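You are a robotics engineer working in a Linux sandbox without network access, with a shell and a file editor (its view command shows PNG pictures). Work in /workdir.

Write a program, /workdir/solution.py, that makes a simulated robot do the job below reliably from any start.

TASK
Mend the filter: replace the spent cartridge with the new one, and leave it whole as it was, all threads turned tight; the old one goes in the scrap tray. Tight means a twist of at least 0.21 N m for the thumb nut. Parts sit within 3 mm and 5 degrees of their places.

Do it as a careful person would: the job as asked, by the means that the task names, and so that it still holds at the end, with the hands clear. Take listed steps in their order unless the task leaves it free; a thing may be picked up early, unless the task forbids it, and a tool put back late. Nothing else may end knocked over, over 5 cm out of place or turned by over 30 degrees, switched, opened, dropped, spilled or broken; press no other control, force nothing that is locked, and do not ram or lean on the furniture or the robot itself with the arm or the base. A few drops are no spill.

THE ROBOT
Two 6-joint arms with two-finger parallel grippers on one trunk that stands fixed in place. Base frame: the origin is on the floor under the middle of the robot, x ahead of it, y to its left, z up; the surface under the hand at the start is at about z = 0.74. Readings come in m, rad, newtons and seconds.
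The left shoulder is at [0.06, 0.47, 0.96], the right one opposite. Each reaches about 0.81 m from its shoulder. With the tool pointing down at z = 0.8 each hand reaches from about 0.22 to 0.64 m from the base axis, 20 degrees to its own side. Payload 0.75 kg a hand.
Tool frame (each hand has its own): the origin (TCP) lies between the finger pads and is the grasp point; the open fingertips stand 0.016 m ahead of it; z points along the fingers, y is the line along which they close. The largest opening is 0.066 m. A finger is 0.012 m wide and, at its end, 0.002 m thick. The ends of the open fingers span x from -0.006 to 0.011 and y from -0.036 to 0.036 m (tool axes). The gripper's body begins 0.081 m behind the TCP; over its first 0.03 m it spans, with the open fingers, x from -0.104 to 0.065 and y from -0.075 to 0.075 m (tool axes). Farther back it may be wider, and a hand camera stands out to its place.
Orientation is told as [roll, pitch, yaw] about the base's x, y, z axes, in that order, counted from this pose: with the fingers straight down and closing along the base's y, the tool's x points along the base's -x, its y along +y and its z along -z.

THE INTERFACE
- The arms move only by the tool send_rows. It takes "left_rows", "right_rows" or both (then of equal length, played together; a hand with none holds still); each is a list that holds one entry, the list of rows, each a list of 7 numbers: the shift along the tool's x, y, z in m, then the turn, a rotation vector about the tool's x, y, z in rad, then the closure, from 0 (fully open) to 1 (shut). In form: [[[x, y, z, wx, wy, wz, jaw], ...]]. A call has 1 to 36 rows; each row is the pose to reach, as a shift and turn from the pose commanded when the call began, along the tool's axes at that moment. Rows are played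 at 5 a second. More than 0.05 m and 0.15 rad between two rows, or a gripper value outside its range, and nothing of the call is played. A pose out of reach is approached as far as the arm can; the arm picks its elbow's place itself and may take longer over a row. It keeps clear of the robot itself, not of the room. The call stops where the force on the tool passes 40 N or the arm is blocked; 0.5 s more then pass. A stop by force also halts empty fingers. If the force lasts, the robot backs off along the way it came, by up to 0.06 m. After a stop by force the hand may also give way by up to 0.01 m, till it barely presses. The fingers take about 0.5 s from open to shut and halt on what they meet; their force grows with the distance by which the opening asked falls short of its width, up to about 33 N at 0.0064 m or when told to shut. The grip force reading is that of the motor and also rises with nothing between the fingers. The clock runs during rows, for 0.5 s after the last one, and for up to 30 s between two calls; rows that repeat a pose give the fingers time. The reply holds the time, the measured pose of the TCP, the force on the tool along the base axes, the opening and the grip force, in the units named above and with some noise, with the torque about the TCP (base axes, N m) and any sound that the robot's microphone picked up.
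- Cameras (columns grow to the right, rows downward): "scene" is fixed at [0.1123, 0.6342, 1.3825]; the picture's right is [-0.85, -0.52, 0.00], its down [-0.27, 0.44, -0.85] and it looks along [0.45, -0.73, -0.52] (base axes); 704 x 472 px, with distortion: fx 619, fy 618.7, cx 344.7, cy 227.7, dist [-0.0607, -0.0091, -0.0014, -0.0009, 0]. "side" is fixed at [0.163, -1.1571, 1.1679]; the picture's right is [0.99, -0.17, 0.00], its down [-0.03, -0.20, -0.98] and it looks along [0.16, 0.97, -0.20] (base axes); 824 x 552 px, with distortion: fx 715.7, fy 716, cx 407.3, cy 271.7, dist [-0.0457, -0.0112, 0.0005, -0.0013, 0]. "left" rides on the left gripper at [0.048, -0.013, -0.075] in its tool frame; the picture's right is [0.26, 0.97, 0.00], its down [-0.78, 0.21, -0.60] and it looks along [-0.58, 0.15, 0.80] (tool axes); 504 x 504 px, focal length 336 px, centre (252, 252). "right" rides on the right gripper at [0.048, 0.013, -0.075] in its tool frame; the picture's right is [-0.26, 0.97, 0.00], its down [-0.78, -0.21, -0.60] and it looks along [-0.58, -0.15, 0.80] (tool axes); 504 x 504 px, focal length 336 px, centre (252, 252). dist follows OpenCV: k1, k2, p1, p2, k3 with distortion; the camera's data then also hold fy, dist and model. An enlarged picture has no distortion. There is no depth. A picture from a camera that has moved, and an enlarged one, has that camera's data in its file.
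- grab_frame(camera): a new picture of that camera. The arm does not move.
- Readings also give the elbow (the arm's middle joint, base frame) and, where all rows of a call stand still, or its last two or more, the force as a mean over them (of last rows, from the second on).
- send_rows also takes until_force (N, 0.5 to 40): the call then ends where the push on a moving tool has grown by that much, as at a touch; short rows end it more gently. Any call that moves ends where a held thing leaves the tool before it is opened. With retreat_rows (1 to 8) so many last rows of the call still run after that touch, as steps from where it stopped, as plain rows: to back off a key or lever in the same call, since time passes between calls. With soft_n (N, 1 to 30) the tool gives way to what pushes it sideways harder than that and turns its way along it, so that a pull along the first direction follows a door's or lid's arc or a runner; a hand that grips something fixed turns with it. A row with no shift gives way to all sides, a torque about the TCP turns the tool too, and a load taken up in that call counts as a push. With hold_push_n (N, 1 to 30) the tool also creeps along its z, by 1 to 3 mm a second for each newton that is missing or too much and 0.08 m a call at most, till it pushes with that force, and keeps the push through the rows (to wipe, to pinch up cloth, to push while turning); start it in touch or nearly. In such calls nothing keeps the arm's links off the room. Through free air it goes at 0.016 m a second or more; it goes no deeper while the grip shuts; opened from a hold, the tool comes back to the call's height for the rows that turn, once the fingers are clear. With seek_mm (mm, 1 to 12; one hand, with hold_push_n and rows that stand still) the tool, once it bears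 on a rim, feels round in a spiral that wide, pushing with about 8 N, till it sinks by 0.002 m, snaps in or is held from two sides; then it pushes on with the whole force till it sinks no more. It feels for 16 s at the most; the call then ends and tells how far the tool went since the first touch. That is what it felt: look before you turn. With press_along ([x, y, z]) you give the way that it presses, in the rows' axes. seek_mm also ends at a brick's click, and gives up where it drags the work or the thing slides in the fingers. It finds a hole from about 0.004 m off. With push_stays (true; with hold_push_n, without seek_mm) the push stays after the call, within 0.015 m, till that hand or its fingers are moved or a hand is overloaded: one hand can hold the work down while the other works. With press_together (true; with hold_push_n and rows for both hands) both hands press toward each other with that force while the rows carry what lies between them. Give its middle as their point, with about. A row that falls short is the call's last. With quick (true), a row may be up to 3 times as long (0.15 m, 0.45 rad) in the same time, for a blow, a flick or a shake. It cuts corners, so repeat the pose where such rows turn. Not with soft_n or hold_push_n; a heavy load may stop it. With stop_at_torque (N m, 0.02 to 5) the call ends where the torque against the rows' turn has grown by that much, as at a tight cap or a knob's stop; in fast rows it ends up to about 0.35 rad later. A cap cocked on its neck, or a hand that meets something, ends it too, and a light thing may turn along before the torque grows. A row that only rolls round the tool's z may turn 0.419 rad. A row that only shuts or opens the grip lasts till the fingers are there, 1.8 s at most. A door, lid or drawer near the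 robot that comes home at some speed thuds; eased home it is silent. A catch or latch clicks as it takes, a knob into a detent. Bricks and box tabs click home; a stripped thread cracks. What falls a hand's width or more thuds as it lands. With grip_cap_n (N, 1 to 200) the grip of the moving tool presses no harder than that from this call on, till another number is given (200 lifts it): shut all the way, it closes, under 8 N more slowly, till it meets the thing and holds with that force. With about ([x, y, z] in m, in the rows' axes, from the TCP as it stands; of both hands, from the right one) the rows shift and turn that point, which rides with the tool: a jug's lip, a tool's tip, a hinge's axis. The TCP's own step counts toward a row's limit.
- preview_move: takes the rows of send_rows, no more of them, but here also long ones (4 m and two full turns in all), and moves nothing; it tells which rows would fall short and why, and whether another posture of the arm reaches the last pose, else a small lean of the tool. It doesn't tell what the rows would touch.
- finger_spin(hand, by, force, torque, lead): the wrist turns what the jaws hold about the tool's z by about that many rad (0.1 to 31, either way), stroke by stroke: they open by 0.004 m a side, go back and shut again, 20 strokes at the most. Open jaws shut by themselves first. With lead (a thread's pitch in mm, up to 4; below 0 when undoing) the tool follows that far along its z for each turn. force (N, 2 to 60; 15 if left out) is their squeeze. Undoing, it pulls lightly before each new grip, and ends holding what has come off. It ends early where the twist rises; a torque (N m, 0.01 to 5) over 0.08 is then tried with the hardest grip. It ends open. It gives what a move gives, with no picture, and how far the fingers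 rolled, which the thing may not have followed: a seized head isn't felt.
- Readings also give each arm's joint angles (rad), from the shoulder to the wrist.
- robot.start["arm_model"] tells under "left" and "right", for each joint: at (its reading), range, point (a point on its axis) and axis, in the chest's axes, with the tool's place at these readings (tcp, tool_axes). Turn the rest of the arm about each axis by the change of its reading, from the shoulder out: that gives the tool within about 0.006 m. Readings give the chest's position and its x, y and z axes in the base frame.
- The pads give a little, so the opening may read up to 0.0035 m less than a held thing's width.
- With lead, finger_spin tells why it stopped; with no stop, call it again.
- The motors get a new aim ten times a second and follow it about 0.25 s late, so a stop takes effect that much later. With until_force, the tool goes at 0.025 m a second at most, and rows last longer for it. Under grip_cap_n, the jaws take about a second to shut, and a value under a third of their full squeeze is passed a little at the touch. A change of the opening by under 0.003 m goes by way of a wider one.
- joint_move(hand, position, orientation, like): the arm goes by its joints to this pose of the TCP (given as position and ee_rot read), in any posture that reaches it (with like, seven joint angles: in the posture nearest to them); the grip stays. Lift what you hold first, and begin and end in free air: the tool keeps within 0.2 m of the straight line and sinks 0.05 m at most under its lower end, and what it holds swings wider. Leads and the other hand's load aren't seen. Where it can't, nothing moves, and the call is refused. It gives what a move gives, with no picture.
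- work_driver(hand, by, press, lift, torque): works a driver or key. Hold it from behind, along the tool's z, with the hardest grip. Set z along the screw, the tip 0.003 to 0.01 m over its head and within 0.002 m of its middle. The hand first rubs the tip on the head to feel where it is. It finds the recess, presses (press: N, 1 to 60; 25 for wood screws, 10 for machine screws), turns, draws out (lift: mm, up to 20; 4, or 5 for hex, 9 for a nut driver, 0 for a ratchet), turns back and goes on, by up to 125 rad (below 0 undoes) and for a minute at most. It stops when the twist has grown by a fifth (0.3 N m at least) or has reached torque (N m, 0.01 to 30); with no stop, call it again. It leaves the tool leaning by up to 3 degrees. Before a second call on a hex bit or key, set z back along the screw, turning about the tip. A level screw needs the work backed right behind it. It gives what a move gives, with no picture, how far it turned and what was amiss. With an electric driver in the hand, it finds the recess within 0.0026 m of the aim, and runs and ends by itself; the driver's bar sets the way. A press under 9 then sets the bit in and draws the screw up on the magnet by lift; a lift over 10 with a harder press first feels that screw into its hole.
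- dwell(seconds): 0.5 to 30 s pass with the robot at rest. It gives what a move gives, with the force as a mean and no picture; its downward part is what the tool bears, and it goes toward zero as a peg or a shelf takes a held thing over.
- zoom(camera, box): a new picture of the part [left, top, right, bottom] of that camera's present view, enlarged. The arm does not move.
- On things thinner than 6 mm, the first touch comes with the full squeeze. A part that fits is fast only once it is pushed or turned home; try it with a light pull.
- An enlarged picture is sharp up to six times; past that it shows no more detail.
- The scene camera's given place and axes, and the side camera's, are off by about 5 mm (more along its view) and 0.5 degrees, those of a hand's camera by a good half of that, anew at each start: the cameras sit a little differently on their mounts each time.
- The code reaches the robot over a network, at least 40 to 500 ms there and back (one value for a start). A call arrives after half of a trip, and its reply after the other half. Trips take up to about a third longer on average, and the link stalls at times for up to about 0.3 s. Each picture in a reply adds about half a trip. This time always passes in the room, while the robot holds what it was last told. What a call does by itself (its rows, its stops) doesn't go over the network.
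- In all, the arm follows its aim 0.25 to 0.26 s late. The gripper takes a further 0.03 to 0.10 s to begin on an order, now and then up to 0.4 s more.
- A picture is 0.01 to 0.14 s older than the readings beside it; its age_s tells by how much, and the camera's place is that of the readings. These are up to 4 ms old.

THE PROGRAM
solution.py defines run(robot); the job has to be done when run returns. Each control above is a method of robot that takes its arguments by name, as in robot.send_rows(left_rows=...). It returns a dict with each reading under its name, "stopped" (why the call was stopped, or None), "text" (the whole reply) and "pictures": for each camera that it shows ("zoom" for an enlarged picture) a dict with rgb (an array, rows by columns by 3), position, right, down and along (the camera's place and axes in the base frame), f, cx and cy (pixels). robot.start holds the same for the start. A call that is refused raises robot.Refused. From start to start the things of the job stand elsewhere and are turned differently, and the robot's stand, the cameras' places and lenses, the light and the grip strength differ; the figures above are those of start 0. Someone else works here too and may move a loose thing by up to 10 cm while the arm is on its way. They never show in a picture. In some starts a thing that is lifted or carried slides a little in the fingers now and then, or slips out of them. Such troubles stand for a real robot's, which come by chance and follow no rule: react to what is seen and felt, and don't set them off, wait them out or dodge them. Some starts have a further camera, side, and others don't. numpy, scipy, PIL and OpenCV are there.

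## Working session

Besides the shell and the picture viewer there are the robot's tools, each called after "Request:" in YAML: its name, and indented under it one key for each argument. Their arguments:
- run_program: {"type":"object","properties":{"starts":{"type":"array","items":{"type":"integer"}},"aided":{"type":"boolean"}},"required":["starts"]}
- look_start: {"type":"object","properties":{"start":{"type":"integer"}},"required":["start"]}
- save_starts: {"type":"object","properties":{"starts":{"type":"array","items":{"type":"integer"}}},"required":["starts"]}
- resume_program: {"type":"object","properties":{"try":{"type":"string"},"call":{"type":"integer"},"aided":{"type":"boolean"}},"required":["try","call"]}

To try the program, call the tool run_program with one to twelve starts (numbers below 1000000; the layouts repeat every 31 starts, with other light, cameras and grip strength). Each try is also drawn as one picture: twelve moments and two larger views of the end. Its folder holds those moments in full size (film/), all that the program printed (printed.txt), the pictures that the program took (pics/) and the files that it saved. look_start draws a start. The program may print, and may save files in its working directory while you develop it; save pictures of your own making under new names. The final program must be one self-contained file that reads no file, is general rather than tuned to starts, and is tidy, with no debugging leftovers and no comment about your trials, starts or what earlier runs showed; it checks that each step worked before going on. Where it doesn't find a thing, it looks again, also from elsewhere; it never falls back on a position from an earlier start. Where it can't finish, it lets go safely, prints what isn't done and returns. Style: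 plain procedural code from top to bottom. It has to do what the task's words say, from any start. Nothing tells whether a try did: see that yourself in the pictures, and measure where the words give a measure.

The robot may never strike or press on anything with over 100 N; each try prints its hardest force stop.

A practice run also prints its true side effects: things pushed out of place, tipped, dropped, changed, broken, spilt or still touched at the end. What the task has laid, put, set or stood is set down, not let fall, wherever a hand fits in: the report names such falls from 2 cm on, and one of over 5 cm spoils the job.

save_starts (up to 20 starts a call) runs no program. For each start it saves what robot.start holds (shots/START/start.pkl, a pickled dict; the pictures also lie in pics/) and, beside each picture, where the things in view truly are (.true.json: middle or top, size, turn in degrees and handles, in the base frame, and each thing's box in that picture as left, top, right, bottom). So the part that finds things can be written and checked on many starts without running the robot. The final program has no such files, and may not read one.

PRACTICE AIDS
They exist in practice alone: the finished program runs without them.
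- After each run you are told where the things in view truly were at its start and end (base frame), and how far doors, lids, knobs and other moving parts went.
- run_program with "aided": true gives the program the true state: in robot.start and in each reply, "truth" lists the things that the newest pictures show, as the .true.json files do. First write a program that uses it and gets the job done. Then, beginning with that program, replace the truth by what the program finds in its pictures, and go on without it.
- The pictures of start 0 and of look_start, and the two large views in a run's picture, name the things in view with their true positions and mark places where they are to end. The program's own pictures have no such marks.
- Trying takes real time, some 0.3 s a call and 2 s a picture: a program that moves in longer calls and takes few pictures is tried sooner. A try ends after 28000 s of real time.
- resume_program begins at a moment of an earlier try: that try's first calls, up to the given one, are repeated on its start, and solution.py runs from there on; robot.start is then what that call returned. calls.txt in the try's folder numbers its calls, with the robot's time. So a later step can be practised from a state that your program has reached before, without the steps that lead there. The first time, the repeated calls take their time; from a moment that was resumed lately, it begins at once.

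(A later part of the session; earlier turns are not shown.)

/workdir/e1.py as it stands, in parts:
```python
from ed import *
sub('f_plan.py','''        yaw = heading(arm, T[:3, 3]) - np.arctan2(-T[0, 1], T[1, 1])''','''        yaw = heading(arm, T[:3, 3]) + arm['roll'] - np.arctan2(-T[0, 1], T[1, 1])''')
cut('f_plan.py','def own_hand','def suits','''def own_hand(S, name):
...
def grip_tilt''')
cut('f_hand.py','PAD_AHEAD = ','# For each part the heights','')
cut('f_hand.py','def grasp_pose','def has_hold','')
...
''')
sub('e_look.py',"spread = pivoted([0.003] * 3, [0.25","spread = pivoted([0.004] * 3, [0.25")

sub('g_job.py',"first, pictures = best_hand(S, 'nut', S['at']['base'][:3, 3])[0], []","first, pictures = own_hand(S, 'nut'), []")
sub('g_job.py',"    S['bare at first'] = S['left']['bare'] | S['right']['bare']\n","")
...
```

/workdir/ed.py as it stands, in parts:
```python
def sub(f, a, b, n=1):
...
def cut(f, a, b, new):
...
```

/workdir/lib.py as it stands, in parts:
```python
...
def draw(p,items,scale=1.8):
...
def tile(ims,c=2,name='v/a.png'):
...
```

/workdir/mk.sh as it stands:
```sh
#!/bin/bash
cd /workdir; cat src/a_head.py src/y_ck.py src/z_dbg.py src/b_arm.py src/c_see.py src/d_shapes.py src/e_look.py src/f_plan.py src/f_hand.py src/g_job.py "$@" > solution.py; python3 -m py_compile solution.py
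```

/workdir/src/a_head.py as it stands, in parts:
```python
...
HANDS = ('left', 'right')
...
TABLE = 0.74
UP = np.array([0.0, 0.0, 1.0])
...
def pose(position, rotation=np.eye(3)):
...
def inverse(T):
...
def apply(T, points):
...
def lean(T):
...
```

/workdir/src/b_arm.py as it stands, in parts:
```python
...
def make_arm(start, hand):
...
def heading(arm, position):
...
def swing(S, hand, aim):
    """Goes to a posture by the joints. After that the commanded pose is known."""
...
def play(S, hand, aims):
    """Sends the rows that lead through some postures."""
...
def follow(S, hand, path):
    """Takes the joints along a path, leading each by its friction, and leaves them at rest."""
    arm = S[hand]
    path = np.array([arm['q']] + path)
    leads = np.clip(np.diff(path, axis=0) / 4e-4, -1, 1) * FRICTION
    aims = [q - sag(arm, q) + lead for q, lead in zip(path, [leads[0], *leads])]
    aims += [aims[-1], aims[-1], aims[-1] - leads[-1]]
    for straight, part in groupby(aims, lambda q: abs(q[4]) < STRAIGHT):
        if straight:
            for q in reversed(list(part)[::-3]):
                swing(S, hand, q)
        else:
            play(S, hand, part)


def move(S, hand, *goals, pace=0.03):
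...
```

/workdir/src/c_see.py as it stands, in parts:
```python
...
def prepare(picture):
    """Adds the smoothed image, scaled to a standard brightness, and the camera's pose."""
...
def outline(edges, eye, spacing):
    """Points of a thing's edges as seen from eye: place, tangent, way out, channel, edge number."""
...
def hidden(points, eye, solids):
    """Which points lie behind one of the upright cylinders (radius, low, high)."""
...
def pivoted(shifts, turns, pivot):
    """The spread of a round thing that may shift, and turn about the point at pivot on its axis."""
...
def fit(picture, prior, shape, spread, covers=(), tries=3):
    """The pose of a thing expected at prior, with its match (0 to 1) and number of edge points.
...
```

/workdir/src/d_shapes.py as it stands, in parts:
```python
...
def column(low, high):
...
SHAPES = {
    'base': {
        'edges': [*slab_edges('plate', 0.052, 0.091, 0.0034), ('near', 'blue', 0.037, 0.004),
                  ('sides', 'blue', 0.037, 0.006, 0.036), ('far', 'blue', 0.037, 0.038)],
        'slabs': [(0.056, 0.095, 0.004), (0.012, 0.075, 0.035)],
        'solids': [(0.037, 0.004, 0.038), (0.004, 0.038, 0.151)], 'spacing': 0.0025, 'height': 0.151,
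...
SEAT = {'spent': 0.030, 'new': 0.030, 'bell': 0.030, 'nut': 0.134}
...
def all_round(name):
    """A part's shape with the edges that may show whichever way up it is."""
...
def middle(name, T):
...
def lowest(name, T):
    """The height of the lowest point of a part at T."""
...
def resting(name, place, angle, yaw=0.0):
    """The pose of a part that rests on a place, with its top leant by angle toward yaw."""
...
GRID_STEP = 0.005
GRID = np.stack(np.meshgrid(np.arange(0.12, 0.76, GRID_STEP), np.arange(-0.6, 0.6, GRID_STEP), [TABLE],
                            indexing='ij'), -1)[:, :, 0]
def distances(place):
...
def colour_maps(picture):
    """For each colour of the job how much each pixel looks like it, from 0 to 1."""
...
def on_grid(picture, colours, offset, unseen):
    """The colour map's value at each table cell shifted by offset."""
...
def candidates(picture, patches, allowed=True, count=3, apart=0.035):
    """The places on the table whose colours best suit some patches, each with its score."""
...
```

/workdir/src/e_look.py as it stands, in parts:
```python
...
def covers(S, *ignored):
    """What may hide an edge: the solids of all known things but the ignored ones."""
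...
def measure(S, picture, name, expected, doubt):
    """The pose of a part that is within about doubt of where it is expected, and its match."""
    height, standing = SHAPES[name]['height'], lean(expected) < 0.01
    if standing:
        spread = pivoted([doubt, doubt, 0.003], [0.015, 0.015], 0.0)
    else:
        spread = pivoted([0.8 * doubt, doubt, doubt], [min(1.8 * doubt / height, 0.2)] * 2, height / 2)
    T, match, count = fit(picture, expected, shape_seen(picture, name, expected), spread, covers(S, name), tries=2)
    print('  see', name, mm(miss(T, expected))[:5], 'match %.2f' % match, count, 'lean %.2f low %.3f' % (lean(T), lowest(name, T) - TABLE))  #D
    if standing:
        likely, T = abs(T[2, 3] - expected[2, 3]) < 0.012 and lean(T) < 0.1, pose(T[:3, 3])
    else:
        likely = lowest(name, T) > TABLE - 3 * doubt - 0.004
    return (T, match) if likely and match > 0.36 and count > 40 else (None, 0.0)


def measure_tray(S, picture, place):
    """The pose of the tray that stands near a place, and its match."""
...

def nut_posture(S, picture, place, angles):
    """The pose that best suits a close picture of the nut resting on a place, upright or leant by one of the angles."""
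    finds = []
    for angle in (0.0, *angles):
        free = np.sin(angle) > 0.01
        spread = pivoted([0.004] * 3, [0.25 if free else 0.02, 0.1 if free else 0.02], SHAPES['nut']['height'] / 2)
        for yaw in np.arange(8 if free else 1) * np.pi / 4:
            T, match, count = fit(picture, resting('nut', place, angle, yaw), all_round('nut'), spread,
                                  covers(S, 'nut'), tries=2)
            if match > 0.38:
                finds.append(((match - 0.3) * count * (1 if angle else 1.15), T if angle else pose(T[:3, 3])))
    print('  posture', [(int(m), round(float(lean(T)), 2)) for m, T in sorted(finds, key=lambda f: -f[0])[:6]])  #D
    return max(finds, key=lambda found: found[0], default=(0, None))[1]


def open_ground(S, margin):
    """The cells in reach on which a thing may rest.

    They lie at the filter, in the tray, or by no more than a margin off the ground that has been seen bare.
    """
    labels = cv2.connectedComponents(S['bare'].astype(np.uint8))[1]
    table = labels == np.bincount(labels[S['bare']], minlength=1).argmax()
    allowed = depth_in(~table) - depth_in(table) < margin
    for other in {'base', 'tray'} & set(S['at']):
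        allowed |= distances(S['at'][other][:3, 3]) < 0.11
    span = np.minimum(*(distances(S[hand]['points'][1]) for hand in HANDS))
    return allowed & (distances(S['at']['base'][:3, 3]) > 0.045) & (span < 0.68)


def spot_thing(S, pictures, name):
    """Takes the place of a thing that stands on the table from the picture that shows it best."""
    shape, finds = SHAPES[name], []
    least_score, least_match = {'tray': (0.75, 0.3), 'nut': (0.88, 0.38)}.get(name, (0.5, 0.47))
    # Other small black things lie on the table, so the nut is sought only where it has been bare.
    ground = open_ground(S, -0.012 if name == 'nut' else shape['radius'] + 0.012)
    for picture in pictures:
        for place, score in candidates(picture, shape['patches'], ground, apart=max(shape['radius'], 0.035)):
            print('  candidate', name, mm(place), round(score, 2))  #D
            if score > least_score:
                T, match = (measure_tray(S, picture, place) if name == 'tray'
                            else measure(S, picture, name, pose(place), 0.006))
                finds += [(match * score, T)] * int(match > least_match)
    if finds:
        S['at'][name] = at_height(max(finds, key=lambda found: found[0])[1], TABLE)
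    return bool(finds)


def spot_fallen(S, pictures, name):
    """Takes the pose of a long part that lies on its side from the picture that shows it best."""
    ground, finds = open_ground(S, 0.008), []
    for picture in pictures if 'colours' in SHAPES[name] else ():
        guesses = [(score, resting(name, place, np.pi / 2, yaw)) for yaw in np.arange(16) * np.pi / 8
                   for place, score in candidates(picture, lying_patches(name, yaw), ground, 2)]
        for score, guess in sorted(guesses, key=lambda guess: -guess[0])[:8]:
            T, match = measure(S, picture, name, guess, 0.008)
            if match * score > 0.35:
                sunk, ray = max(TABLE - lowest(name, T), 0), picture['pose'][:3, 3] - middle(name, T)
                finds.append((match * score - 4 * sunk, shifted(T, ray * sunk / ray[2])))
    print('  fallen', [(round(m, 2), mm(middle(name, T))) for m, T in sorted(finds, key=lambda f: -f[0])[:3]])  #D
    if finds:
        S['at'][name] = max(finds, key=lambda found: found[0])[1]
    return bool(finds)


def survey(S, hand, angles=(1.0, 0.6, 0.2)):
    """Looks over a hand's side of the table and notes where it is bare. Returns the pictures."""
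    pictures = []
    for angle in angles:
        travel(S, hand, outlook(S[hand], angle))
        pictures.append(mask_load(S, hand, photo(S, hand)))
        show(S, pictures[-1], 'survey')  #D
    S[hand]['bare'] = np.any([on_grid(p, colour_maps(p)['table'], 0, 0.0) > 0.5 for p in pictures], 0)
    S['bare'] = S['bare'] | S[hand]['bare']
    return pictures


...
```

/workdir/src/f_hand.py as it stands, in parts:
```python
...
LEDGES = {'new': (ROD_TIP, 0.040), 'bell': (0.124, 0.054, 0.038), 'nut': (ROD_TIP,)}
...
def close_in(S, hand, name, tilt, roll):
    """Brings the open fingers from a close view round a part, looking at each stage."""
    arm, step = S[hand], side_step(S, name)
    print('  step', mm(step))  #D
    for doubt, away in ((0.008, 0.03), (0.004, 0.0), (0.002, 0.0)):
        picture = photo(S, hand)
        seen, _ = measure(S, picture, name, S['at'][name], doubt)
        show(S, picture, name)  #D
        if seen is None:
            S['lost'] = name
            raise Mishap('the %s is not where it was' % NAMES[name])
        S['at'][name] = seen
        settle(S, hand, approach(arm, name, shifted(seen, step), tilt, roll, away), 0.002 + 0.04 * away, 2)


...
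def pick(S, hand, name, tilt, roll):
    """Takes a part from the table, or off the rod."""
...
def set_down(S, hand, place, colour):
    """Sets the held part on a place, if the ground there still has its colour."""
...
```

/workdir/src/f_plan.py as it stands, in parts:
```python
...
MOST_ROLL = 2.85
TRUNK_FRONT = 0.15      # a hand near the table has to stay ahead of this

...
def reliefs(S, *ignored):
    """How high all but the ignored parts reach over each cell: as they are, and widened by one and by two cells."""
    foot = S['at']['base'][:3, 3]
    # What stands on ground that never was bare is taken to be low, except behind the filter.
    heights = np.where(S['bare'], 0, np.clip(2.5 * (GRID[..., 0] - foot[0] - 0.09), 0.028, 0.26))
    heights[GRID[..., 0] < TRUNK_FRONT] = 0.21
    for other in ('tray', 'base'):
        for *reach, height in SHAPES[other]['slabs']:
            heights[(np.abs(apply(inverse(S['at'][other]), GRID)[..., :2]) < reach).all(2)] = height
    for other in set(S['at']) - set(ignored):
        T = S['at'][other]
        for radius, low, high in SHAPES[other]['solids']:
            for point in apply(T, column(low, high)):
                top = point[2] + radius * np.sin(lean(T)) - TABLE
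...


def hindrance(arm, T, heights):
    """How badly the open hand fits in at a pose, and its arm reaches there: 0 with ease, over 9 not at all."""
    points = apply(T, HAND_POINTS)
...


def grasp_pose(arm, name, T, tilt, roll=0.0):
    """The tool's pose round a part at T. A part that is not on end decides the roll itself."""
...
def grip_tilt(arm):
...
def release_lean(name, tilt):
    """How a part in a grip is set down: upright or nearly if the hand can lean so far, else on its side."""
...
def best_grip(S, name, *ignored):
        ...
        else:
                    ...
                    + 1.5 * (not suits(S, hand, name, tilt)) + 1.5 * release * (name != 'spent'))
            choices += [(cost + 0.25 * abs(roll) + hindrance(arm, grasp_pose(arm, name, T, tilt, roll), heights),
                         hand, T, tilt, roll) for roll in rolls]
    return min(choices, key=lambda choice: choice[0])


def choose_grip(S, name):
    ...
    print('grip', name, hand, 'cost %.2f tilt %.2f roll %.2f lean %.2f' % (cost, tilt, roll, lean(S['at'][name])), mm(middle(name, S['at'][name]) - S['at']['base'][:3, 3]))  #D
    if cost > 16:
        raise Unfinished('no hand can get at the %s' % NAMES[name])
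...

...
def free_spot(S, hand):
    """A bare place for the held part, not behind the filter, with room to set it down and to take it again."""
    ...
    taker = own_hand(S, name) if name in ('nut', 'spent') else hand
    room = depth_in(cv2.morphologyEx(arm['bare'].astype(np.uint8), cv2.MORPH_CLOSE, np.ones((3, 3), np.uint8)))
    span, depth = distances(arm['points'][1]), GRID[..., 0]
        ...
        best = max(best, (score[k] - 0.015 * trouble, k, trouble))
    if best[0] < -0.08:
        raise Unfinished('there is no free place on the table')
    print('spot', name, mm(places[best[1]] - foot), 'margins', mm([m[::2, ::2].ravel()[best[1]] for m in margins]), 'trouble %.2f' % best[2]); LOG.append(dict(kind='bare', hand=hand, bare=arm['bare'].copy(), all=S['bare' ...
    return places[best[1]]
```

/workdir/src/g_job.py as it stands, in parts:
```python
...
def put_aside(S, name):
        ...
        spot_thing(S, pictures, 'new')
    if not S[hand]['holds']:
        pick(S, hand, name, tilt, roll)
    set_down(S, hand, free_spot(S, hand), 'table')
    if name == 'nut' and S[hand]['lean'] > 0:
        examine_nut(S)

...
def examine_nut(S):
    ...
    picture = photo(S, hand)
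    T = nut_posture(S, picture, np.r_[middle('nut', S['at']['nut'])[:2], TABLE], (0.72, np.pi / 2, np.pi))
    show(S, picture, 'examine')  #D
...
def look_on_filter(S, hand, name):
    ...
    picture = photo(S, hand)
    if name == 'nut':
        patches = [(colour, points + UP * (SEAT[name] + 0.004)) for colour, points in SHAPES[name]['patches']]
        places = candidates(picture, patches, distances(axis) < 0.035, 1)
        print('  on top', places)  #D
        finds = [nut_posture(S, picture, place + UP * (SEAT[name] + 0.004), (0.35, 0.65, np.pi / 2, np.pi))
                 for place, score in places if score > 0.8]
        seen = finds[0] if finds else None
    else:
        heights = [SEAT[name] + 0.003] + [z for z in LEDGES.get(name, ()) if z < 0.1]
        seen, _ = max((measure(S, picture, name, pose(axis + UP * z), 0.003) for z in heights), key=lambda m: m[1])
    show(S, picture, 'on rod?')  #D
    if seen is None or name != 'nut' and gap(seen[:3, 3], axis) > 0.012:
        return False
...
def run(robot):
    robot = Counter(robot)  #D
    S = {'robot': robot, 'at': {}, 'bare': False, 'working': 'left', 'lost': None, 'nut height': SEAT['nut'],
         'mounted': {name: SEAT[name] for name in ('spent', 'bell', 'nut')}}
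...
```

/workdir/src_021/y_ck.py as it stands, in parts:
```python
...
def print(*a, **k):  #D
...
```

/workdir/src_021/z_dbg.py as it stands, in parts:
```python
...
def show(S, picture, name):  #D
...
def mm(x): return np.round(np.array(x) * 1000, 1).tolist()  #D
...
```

```bash
cd /workdir; export OPENBLAS_NUM_THREADS=1; python3 - <<'E'
from ed import *
sub('b_arm.py',"""            for q in reversed(list(part)[::-3]):
                swing(S, hand, q)
""","""            for q in reversed(list(part)[::-3]):
                try:
                    swing(S, hand, q)
                except S['robot'].Refused:
                    play(S, hand, [q])
""")
sub('e_look.py',"likely = lowest(name, T) > TABLE - 3 * doubt - 0.004","likely = lowest(name, T) > TABLE - 0.055 * np.linalg.norm((picture['pose'] - T)[:3, 3])")
cut('e_look.py','def nut_posture(','def open_ground','''def nut_posture(S, picture, place, angles=(0.0, 0.72, np.pi / 2, np.pi)):
    """The pose of the nut that rests on a place, leant by about one of the angles, and its match."""
    finds = []
    for angle in angles:
        free = np.sin(angle) > 0.01
        spread = pivoted([0.004] * 3, [0.25 if free else 0.02, 0.1 if free else 0.02], SHAPES['nut']['height'] / 2)
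        for yaw in np.arange(8 if free else 1) * np.pi / 4:
            T, match, count = fit(picture, resting('nut', place, angle, yaw), all_round('nut'), spread,
                                  covers(S, 'nut'), tries=2)
            if match > 0.38:
                merit = (match - 0.3) * count - 1500 * abs(lowest('nut', T) - place[2])
                finds.append((merit, T if angle else pose(T[:3, 3]), match))
    print('  posture', [(int(m), round(float(lean(T)), 2), round(float(k), 2)) for m, T, k in sorted(finds, key=lambda f: -f[0])[:4]])  #D
    return max(finds, key=lambda found: found[0], default=(0, None, 0.0))[1:]


def identify(S, picture, name, place):
    """The pose of a thing whose colours show at a place on the table, and the match of its outline."""
    if name == 'tray':
        return measure_tray(S, picture, place)
    if name == 'nut':
        return pose(place), nut_posture(S, picture, place)[1]
    return measure(S, picture, name, pose(place), 0.006)


''')
sub('e_look.py',"""                T, match = (measure_tray(S, picture, place) if name == 'tray'
                            else measure(S, picture, name, pose(place), 0.006))
""","""                T, match = identify(S, picture, name, place)
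""")
sub('e_look.py',"'nut': (0.88, 0.38)","'nut': (0.8, 0.42)")
sub('e_look.py',"""            if match * score > 0.35:
""","""            if match * score > 0.35 and not in_base(S, name, T):
""")
sub('e_look.py',"def spot_fallen(",'''def in_base(S, name, T):
    """Whether a long part at T would reach into the body of the filter."""
    core = apply(inverse(S['at']['base']) @ T, column(0, SHAPES[name]['height']))
    radius, _, top = np.array(SHAPES['base']['solids'][0]) + SHAPES[name]['radius'] - 0.012
    return np.any((np.hypot(core[:, 0], core[:, 1]) < radius) & (core[:, 2] < top))


def spot_fallen(''')
sub('g_job.py',"T = nut_posture(S, picture, np.r_[middle('nut', S['at']['nut'])[:2], TABLE], (0.72, np.pi / 2, np.pi))","T, _ = nut_posture(S, picture, np.r_[middle('nut', S['at']['nut'])[:2], TABLE])")
cut('g_job.py',"    if name == 'nut':\n        patches =","    show(S, picture, 'on rod?')",'''    if name == 'nut':
        top = UP * (SEAT[name] + 0.004)
        places = candidates(picture, [(colour, points + top) for colour, points in SHAPES[name]['patches']],
                            distances(axis) < 0.035, 1)
        print('  on top', places)  #D
        finds = [nut_posture(S, picture, place + top, (0.0, 0.35, 0.65, np.pi / 2, np.pi))
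                 for place, score in places if score > 0.8]
    else:
        heights = [SEAT[name] + 0.003] + [z for z in LEDGES.get(name, ()) if z < 0.1]
        finds = [measure(S, picture, name, pose(axis + UP * z), 0.003) for z in heights]
    seen, _ = max(finds, key=lambda found: found[1], default=(None, 0.0))
''')
sub('f_hand.py',"for doubt, away in ((0.008, 0.03), (0.004, 0.0), (0.002, 0.0)):","for doubt, away in [(0.008, 0.03), (0.004, 0.0)] + [(0.002, 0.0)] * (not step.any()):")
sub('f_plan.py',"""    foot = S['at']['base'][:3, 3]
    # What stands on ground that never was bare is taken to be low, except behind the filter.
    heights = np.where(S['bare'], 0, np.clip(2.5 * (GRID[..., 0] - foot[0] - 0.09), 0.028, 0.26))
    heights[GRID[..., 0] < TRUNK_FRONT] = 0.21
""","""    # What stands on ground that never was bare is taken to be low, but behind the filter to rise steeply.
    depth = GRID[..., 0]
    front = np.maximum.accumulate(np.where(S['bare'], depth, S['at']['base'][0, 3] + 0.09))
    heights = np.where(S['bare'], 0, np.clip(2.5 * (depth - front), 0.028, 0.26))
    heights[depth < TRUNK_FRONT] = 0.21
""")
sub('f_plan.py',"""            choices += [(cost + 0.25 * abs(roll) + hindrance(arm, grasp_pose(arm, name, T, tilt, roll), heights),
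                         hand, T, tilt, roll) for roll in rolls]
""","""            for roll in rolls:
                trouble = hindrance(arm, grasp_pose(arm, name, T, tilt, roll), heights)
                choices.append((cost + 0.25 * abs(roll) + trouble + 100 * (trouble > NO_ROOM), hand, T, tilt, roll))
""")
sub('f_plan.py',"if cost > 16:","if cost > 100:")
sub('f_plan.py',"TRUNK_FRONT = 0.15 ","NO_ROOM = 6             # hindrance from which on a hand would run into something\nTRUNK_FRONT = 0.15 ")
sub('f_plan.py',"and its arm reaches there: 0 with ease, over 9 not at all.","and its arm reaches there; 0 means with ease.")
E
cat > t26.py <<'E'
from lib import *
S,_=pickle.load(open('runs/022_start19/ck_step3.pkl','rb'))
arm=S['right']; foot=S['at']['base'][:3,3]
print({k:mm(T[:3,3]-foot) for k,T in S['at'].items()})
T=resting('new',foot+[-0.076,0.074,0],1.55,heading(arm,foot+[-0.076,0.074,0])+0.15)
for tilt in (1.37,1.1):
    tool=grasp_pose(arm,'new',T,tilt,0.15); arm['grip']=inverse(tool)@T; arm['holds']='new'; arm['lean']=release_lean('new',grip_tilt(arm)); arm['roll']=0
    try: free_spot(S,'right')
    except Unfinished as e: print(e)
h=reliefs(S,'new')[0]-TABLE
im=np.dstack([np.clip(h*1000,0,255),arm['bare']*120,S['bare']*120]).astype(np.uint8)
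cv2.imwrite('v/a.png',cv2.resize(im[::-1,::-1],None,fx=4,fy=4,interpolation=cv2.INTER_NEAREST))
E
sed -i 's/    if best\[0\] < -0.08:/    print("best", best)  #D\n    if best[0] < -0.08:/' src/f_plan.py; python3 t26.py
```

```text
{'base': [0.0, 0.0, 0.0], 'spent': [-7.7, -269.6, 27.8], 'bell': [-112.4, -36.6, 2.1], 'nut': [-121.5, -106.0, 0.2], 'tray': [-12.9, -224.3, 0.0], 'new': [-48.6, 154.8, 0.0]}
best (np.float64(-0.047096835083808276), np.int64(4126), np.float64(0.09679694797637181))
spot new [78.5, -65.6, 0.0] margins [-20.0, 238.7, 153.9, -63.5, -17.7, 62.1, 73.1, 134.1, 63.1] trouble 0.10
best (np.float64(-0.04675124600784794), np.int64(4127), np.float64(0.09411367449626541))
spot new [78.5, -55.6, 0.0] margins [-20.0, 245.1, 134.6, -63.5, -23.8, 70.8, 71.9, 136.3, 71.8] trouble 0.09
```

View /workdir/v/a.png

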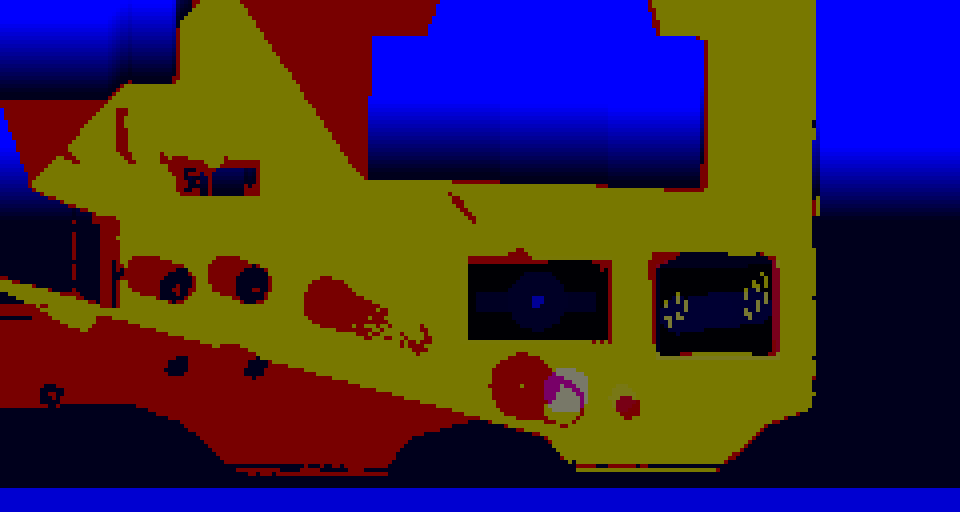

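```bash
cd /workdir; export OPENBLAS_NUM_THREADS=1; python3 - <<'E'
from ed import *
sub('e_look.py',"""    S[hand]['bare'] = np.any([on_grid(p, colour_maps(p)['table'], 0, 0.0) > 0.5 for p in pictures], 0)
    S['bare'] = S['bare'] | S[hand]['bare']
""","""    shares = np.max([on_grid(p, colour_maps(p)['table'], 0, -1.0) for p in pictures], 0)
    S['clear'] = np.where(shares < 0, S['clear'], shares > 0.5)
    S['bare'] = S['bare'] | S['clear']
""")
sub('e_look.py',"and notes where it is bare. Returns the pictures.\"\"\"","and returns the pictures.\n\n    It notes where the table is clear now, and where it has ever been seen bare.\n    \"\"\"")
sub('f_plan.py',"arm['bare'].astype","S['clear'].astype")
sub('f_plan.py',"bare=arm['bare'].copy()","bare=S['clear'].copy()")
sub('f_plan.py','    print("best", best)  #D\n','')
sub('g_job.py',"'bare': False,","'clear': False, 'bare': False,")
sub('g_job.py',"""    if not S[hand]['holds']:
        pick(S, hand, name, tilt, roll)
    set_down(S, hand, free_spot""","""    if not S[hand]['holds']:
        if name not in S['mounted']:
            S['clear'] |= S['bare'] & (distances(middle(name, S['at'][name])) < 0.08)
        pick(S, hand, name, tilt, roll)
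    set_down(S, hand, free_spot""")
E
grep -n "\]\['bare'\]\|arm\['bare'\]" src/*.py | cut -c1-100; ./mk.sh;  for a in "19" "4 slip:bell slip:nut"; do python3 mock.py $a 2>&1 | tail -2; done; (python3 t18.py 0 > o0.txt & python3 t18.py 1 > o1.txt; wait); cat o0.txt o1.txt | sed 's/T0.00 F0.00//g' | cut -c1-1500
```

```text
The thumb nut was tightened with 0.35 N m.
end t 434 {'base': [0.0, 0.0, 0.0], 'new': [-0.0, -0.0, 30.0], 'tray': [-10.0, -215.0, 0.0], 'spent': [-10.0, -215.0, 2.0], 'bell': [-0.0, -0.0, 30.0], 'nut': [0.0, 0.0, 134.0]}
The thumb nut was tightened with 0.35 N m.
end t 502 {'base': [0.0, 0.0, 0.0], 'new': [-0.0, 0.0, 30.0], 'tray': [-10.0, -215.0, 0.0], 'spent': [-10.0, -215.0, 2.0], 'bell': [-0.0, 0.0, 30.0], 'nut': [0.0, 0.0, 134.0]}
0 bell 0 stand 10 | 10 nut 0 stand 6 | 10 spent 90 fallen 3  | 13 nut 0 stand 1 | 13 new 0 stand 0 | 18 spent 90 fallen 5  | 19 bell 90 fallen 1  | 19 new 90 fallen 280  | 2 bell 112 fallen 7  | 23 bell 90 fallen 2  | 23 new 90 fallen 5  | 3 bell 0 stand 2 | 3 new 90 fallen 6  | 5 bell 90 fallen 2  | 5 new 0 stand 6 | 8 spent 75 fallen 3  | 9 bell 0 stand 10 | 9 new 90 fallen 10  | 0 new 0 stand 8 | 10 bell 0 stand 4 | 10 new 0 stand 5 | 13 spent 63 fallen 4  | 18 bell 90 fallen 13  | 18 new 0 stand 4 | 19 spent 90 fallen 2  | 2 nut 90 stand 215 | 23 nut 0 stand 5 | 23 spent 90 fallen 14  | 3 nut 0 stand 3 | 3 spent 108 fallen 4  | 5 nut 180 stand 9 | 5 spent 90 fallen 21  | 8 bell 90 fallen 1  | 8 new 0 stand 1 | 9 spent 90 fallen 5  | 
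```

```bash
cd /workdir; export OPENBLAS_NUM_THREADS=1; cat > t27.py <<'E'
from lib import *
cases=pickle.load(open('cases.pkl','rb'))
st=pickle.load(open('shots/0/start.pkl','rb'))
def pp(p0):
    p=prepare(p0); p['pose']=p0['pose']; p['masked']=p0['masked']; return p
ims=[]
for c in cases:
    if (c['run'][9:],c['name']) not in (('19','new'),('2','nut')): continue
    name=c['name']; P=[pp(p) for p in c['pics']]
    S={'at':dict(c['pics'][0]['things']),'bare':np.any([on_grid(p, colour_maps(p)['table'], 0, 0.0) > 0.5 for p in map(pp,c['first'])], 0),'finds':[]}
    for h in HANDS: S[h]=make_arm(st,h)
    print('CASE',name,mm(c['centre']),mm(S['at']['base'][:3,3]))
    spot_thing(S,P[:2],name) or spot_thing(S,P[2:],name) or spot_fallen(S,P,name)
    ims+=[draw(p,[(S['at'][name],all_round(name))],1) for p in P[:4]]
tile(ims,4)
E
python3 t27.py | sed 's/np.float64//g' | grep -vE "match 0.[0-3]" | cut -c1-130
```

```text
CASE new [302.4, -72.4, 763.0] [381.4, -74.4, 740.0]
  candidate new [279.0, -113.0, 740.0] 0.74
  candidate new [290.0, -70.0, 740.0] 0.68
  candidate new [516.9, 82.5, 740.0] 0.67
  candidate new [583.1, -273.7, 740.0] 0.62
  candidate new [485.0, -270.0, 740.0] 0.59
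  candidate new [686.9, -266.4, 740.0] 0.59
  candidate new [280.0, -5.0, 740.0] 0.57
  candidate new [398.3, 373.3, 740.0] 0.56
  candidate new [290.0, -55.0, 740.0] 0.54
  candidate new [380.0, 475.0, 740.0] 0.67
  candidate new [485.0, 155.0, 740.0] 0.61
  candidate new [523.8, 155.0, 740.0] 0.53
  see new [-6.1, 0.5, -3.3, -179.1, 74.2] match 0.48 397 lean 1.76 low -0.021
  see new [5.9, -13.2, 6.4, 51.1, 0.0] match 0.44 397 lean 1.52 low 0.006
  see new [5.3, -13.1, 8.3, 51.2, 0.0] match 0.45 346 lean 1.62 low 0.004
  see new [-27.2, 2.0, 16.5, 350.8, -145.2] match 0.48 246 lean 1.94 low -0.016
  see new [8.8, -3.7, 4.6, 299.2, 299.8] match 0.40 364 lean 1.99 low -0.032
  see new [12.7, 27.8, -8.7, 96.7, -233.6] match 0.42 332 lean 1.32 low -0.008
  fallen [((0.39), [530.4, -234.8, 768.9]), ((0.39), [528.4, -235.1, 771.8]), ((0.37), [303.0, -70.3, 771.6])]
CASE nut [433.4, 205.1, 755.0] [434.4, 55.1, 740.0]
  candidate nut [515.0, 25.0, 740.0] 0.83
  posture [(12, 3.14, 0.47), (7, 1.6, 0.42), (6, 1.53, 0.39), (6, 1.56, 0.61)]
  candidate nut [495.0, -5.0, 740.0] 0.75
  candidate nut [481.7, 50.0, 740.0] 0.69
  candidate nut [432.5, 210.0, 740.0] 0.96
  posture [(51, 1.56, 0.55), (28, 0.87, 0.49), (24, 0.55, 0.47), (18, 0.86, 0.43)]
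  candidate nut [500.0, 0.0, 740.0] 0.84
  posture [(46, 1.57, 0.7), (26, 1.58, 0.71), (14, 3.14, 0.52), (11, 1.59, 0.48)]
  candidate nut [475.0, 30.0, 740.0] 0.68
```

View /workdir/v/a.png

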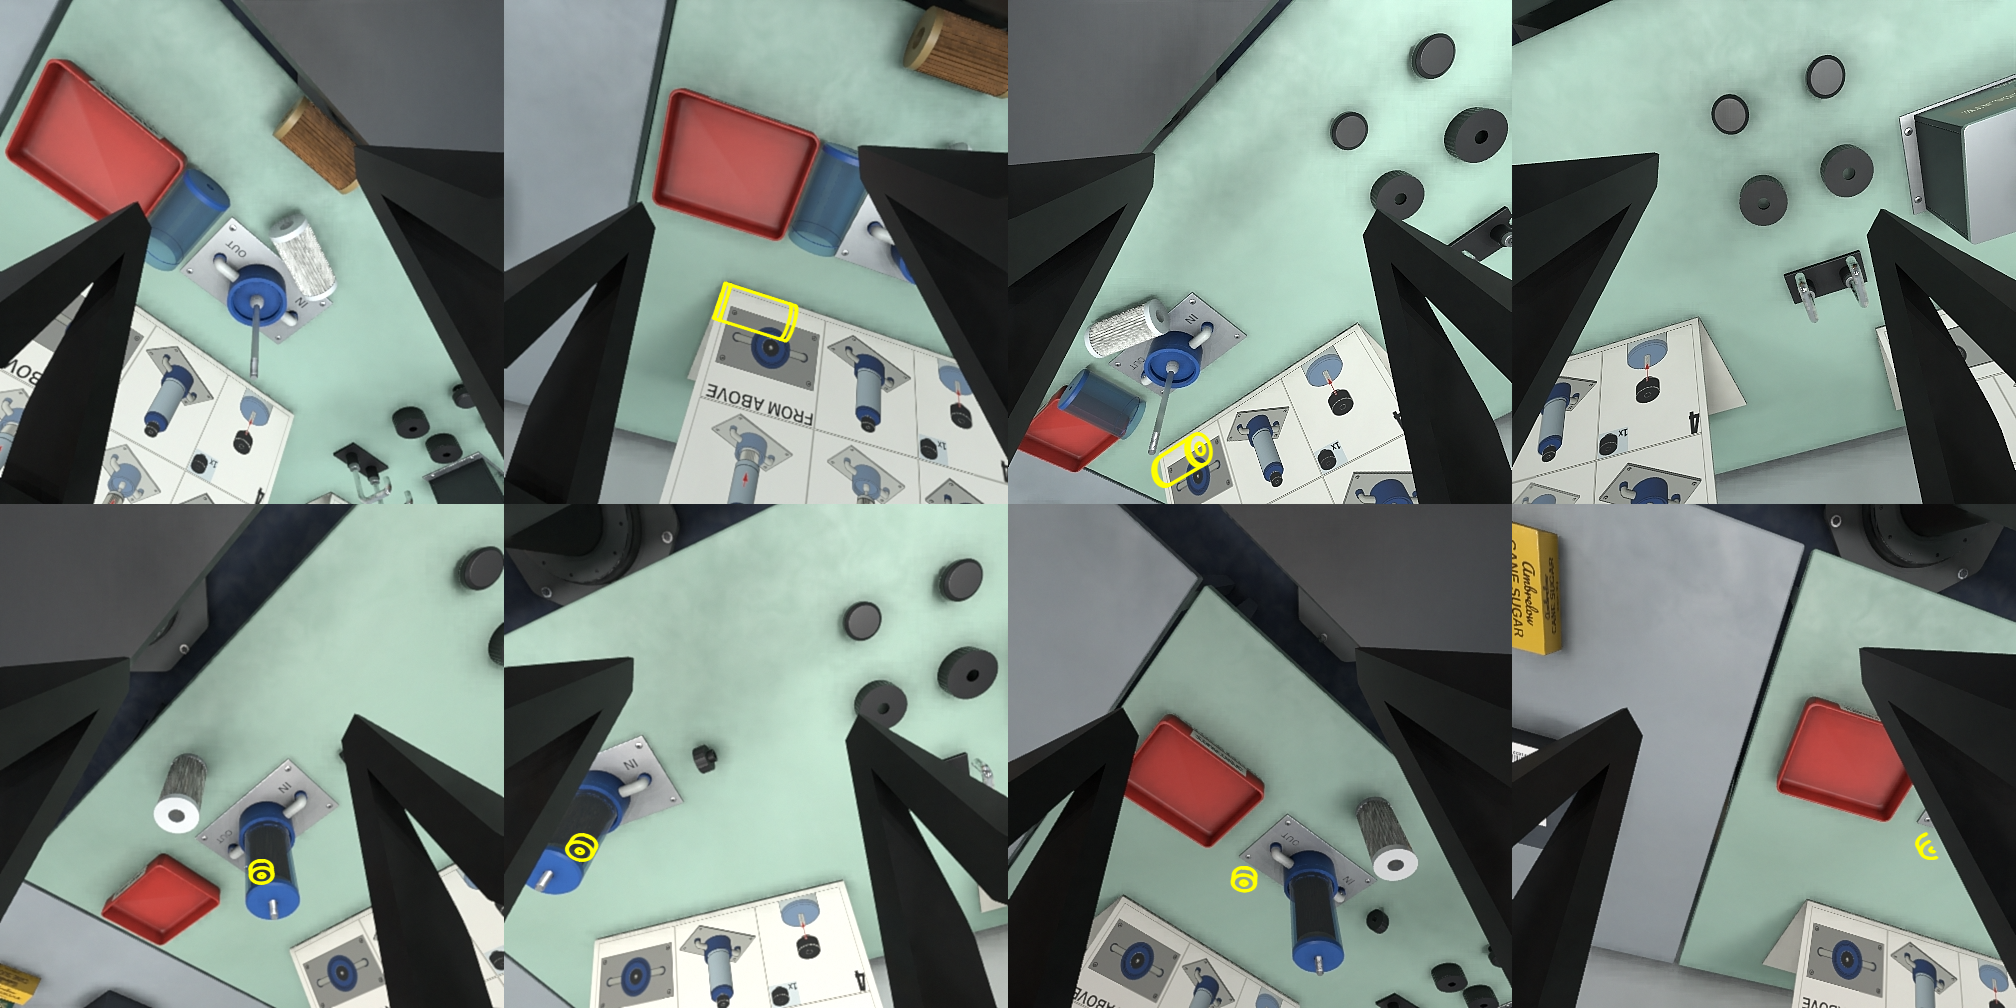

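```bash
cd /workdir; export OPENBLAS_NUM_THREADS=1; python3 - <<'E'
from ed import *
sub('e_look.py',"def spot_thing(",'''def in_sight(S, picture, name):
    """The cells over which the middle of a standing thing would not be hidden by another."""
    points = GRID.reshape(-1, 3) + UP * SHAPES[name]['height'] / 2
    behind = [hidden(apply(inverse(T), points), apply(inverse(T), picture['pose'][:3, 3]), solids)
              for T, solids in covers(S, name)]
    return ~np.any(behind, 0).reshape(GRID.shape[:2])


def spot_thing(''')
sub('e_look.py',"""        for place, score in candidates(picture, shape['patches'], ground, apart=max(shape['radius'], 0.035)):
""","""        allowed = ground & (in_sight(S, picture, name) | (name == 'tray'))
        for place, score in candidates(picture, shape['patches'], allowed, apart=max(shape['radius'], 0.035)):
""")
cut('e_look.py','def in_base(','def spot_fallen','''def can_lie(S, name, T, ground):
    """Whether a long part at T has its middle over the ground and stays out of the filter's body."""
    core = apply(inverse(S['at']['base']) @ T, column(0, SHAPES[name]['height']))
    radius, _, top = np.array(SHAPES['base']['solids'][0]) + SHAPES[name]['radius'] - 0.012
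    return (ground[distances(middle(name, T)) < GRID_STEP].any()
            and not np.any((np.hypot(core[:, 0], core[:, 1]) < radius) & (core[:, 2] < top)))


''')
sub('e_look.py',"and not in_base(S, name, T):","and can_lie(S, name, T, ground):")
sub('e_look.py',"open_ground(S, 0.008), []","open_ground(S, 0.0), []")
E
(python3 t18.py 0 > o0.txt & python3 t18.py 1 > o1.txt; wait); cat o0.txt o1.txt | sed 's/T0.00 F0.00//g' | cut -c1-1500; ./mk.sh;  for a in "19 slip:new"; do python3 mock.py $a 2>&1 | tail -2; done
```

```text
0 bell 0 stand 10 | 10 nut 0 stand 6 | 10 spent 90 fallen 3  | 13 nut 0 stand 1 | 13 new 0 stand 0 | 18 spent 90 fallen 5  | 19 bell 90 fallen 1  | 19 new 90 fallen 8  | 2 bell 112 fallen 7  | 23 bell 90 fallen 2  | 23 new 90 fallen 5  | 3 bell 0 stand 2 | 3 new 90 fallen 6  | 5 bell 90 fallen 2  | 5 new 0 stand 6 | 8 spent 75 fallen 3  | 9 bell 0 stand 10 | 9 new 90 fallen 10  | 0 new 0 stand 8 | 10 bell 0 stand 4 | 10 new 0 stand 5 | 13 spent 63 fallen 10  | 18 bell 90 fallen 13  | 18 new 0 stand 4 | 19 spent 90 fallen 2  | 2 nut 90 stand 6 | 23 nut 0 stand 5 | 23 spent 90 fallen 14  | 3 nut 0 stand 3 | 3 spent 108 fallen 4  | 5 nut 180 stand 9 | 5 spent 90 fallen 21  | 8 bell 90 fallen 1  | 8 new 0 stand 1 | 9 spent 90 fallen 5  | 
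The thumb nut was tightened with 0.35 N m.
end t 464 {'base': [0.0, 0.0, 0.0], 'new': [-0.0, -0.0, 30.0], 'tray': [-10.0, -215.0, 0.0], 'spent': [-10.0, -215.0, 2.0], 'bell': [-0.0, -0.0, 30.0], 'nut': [0.0, 0.0, 134.0]}
```

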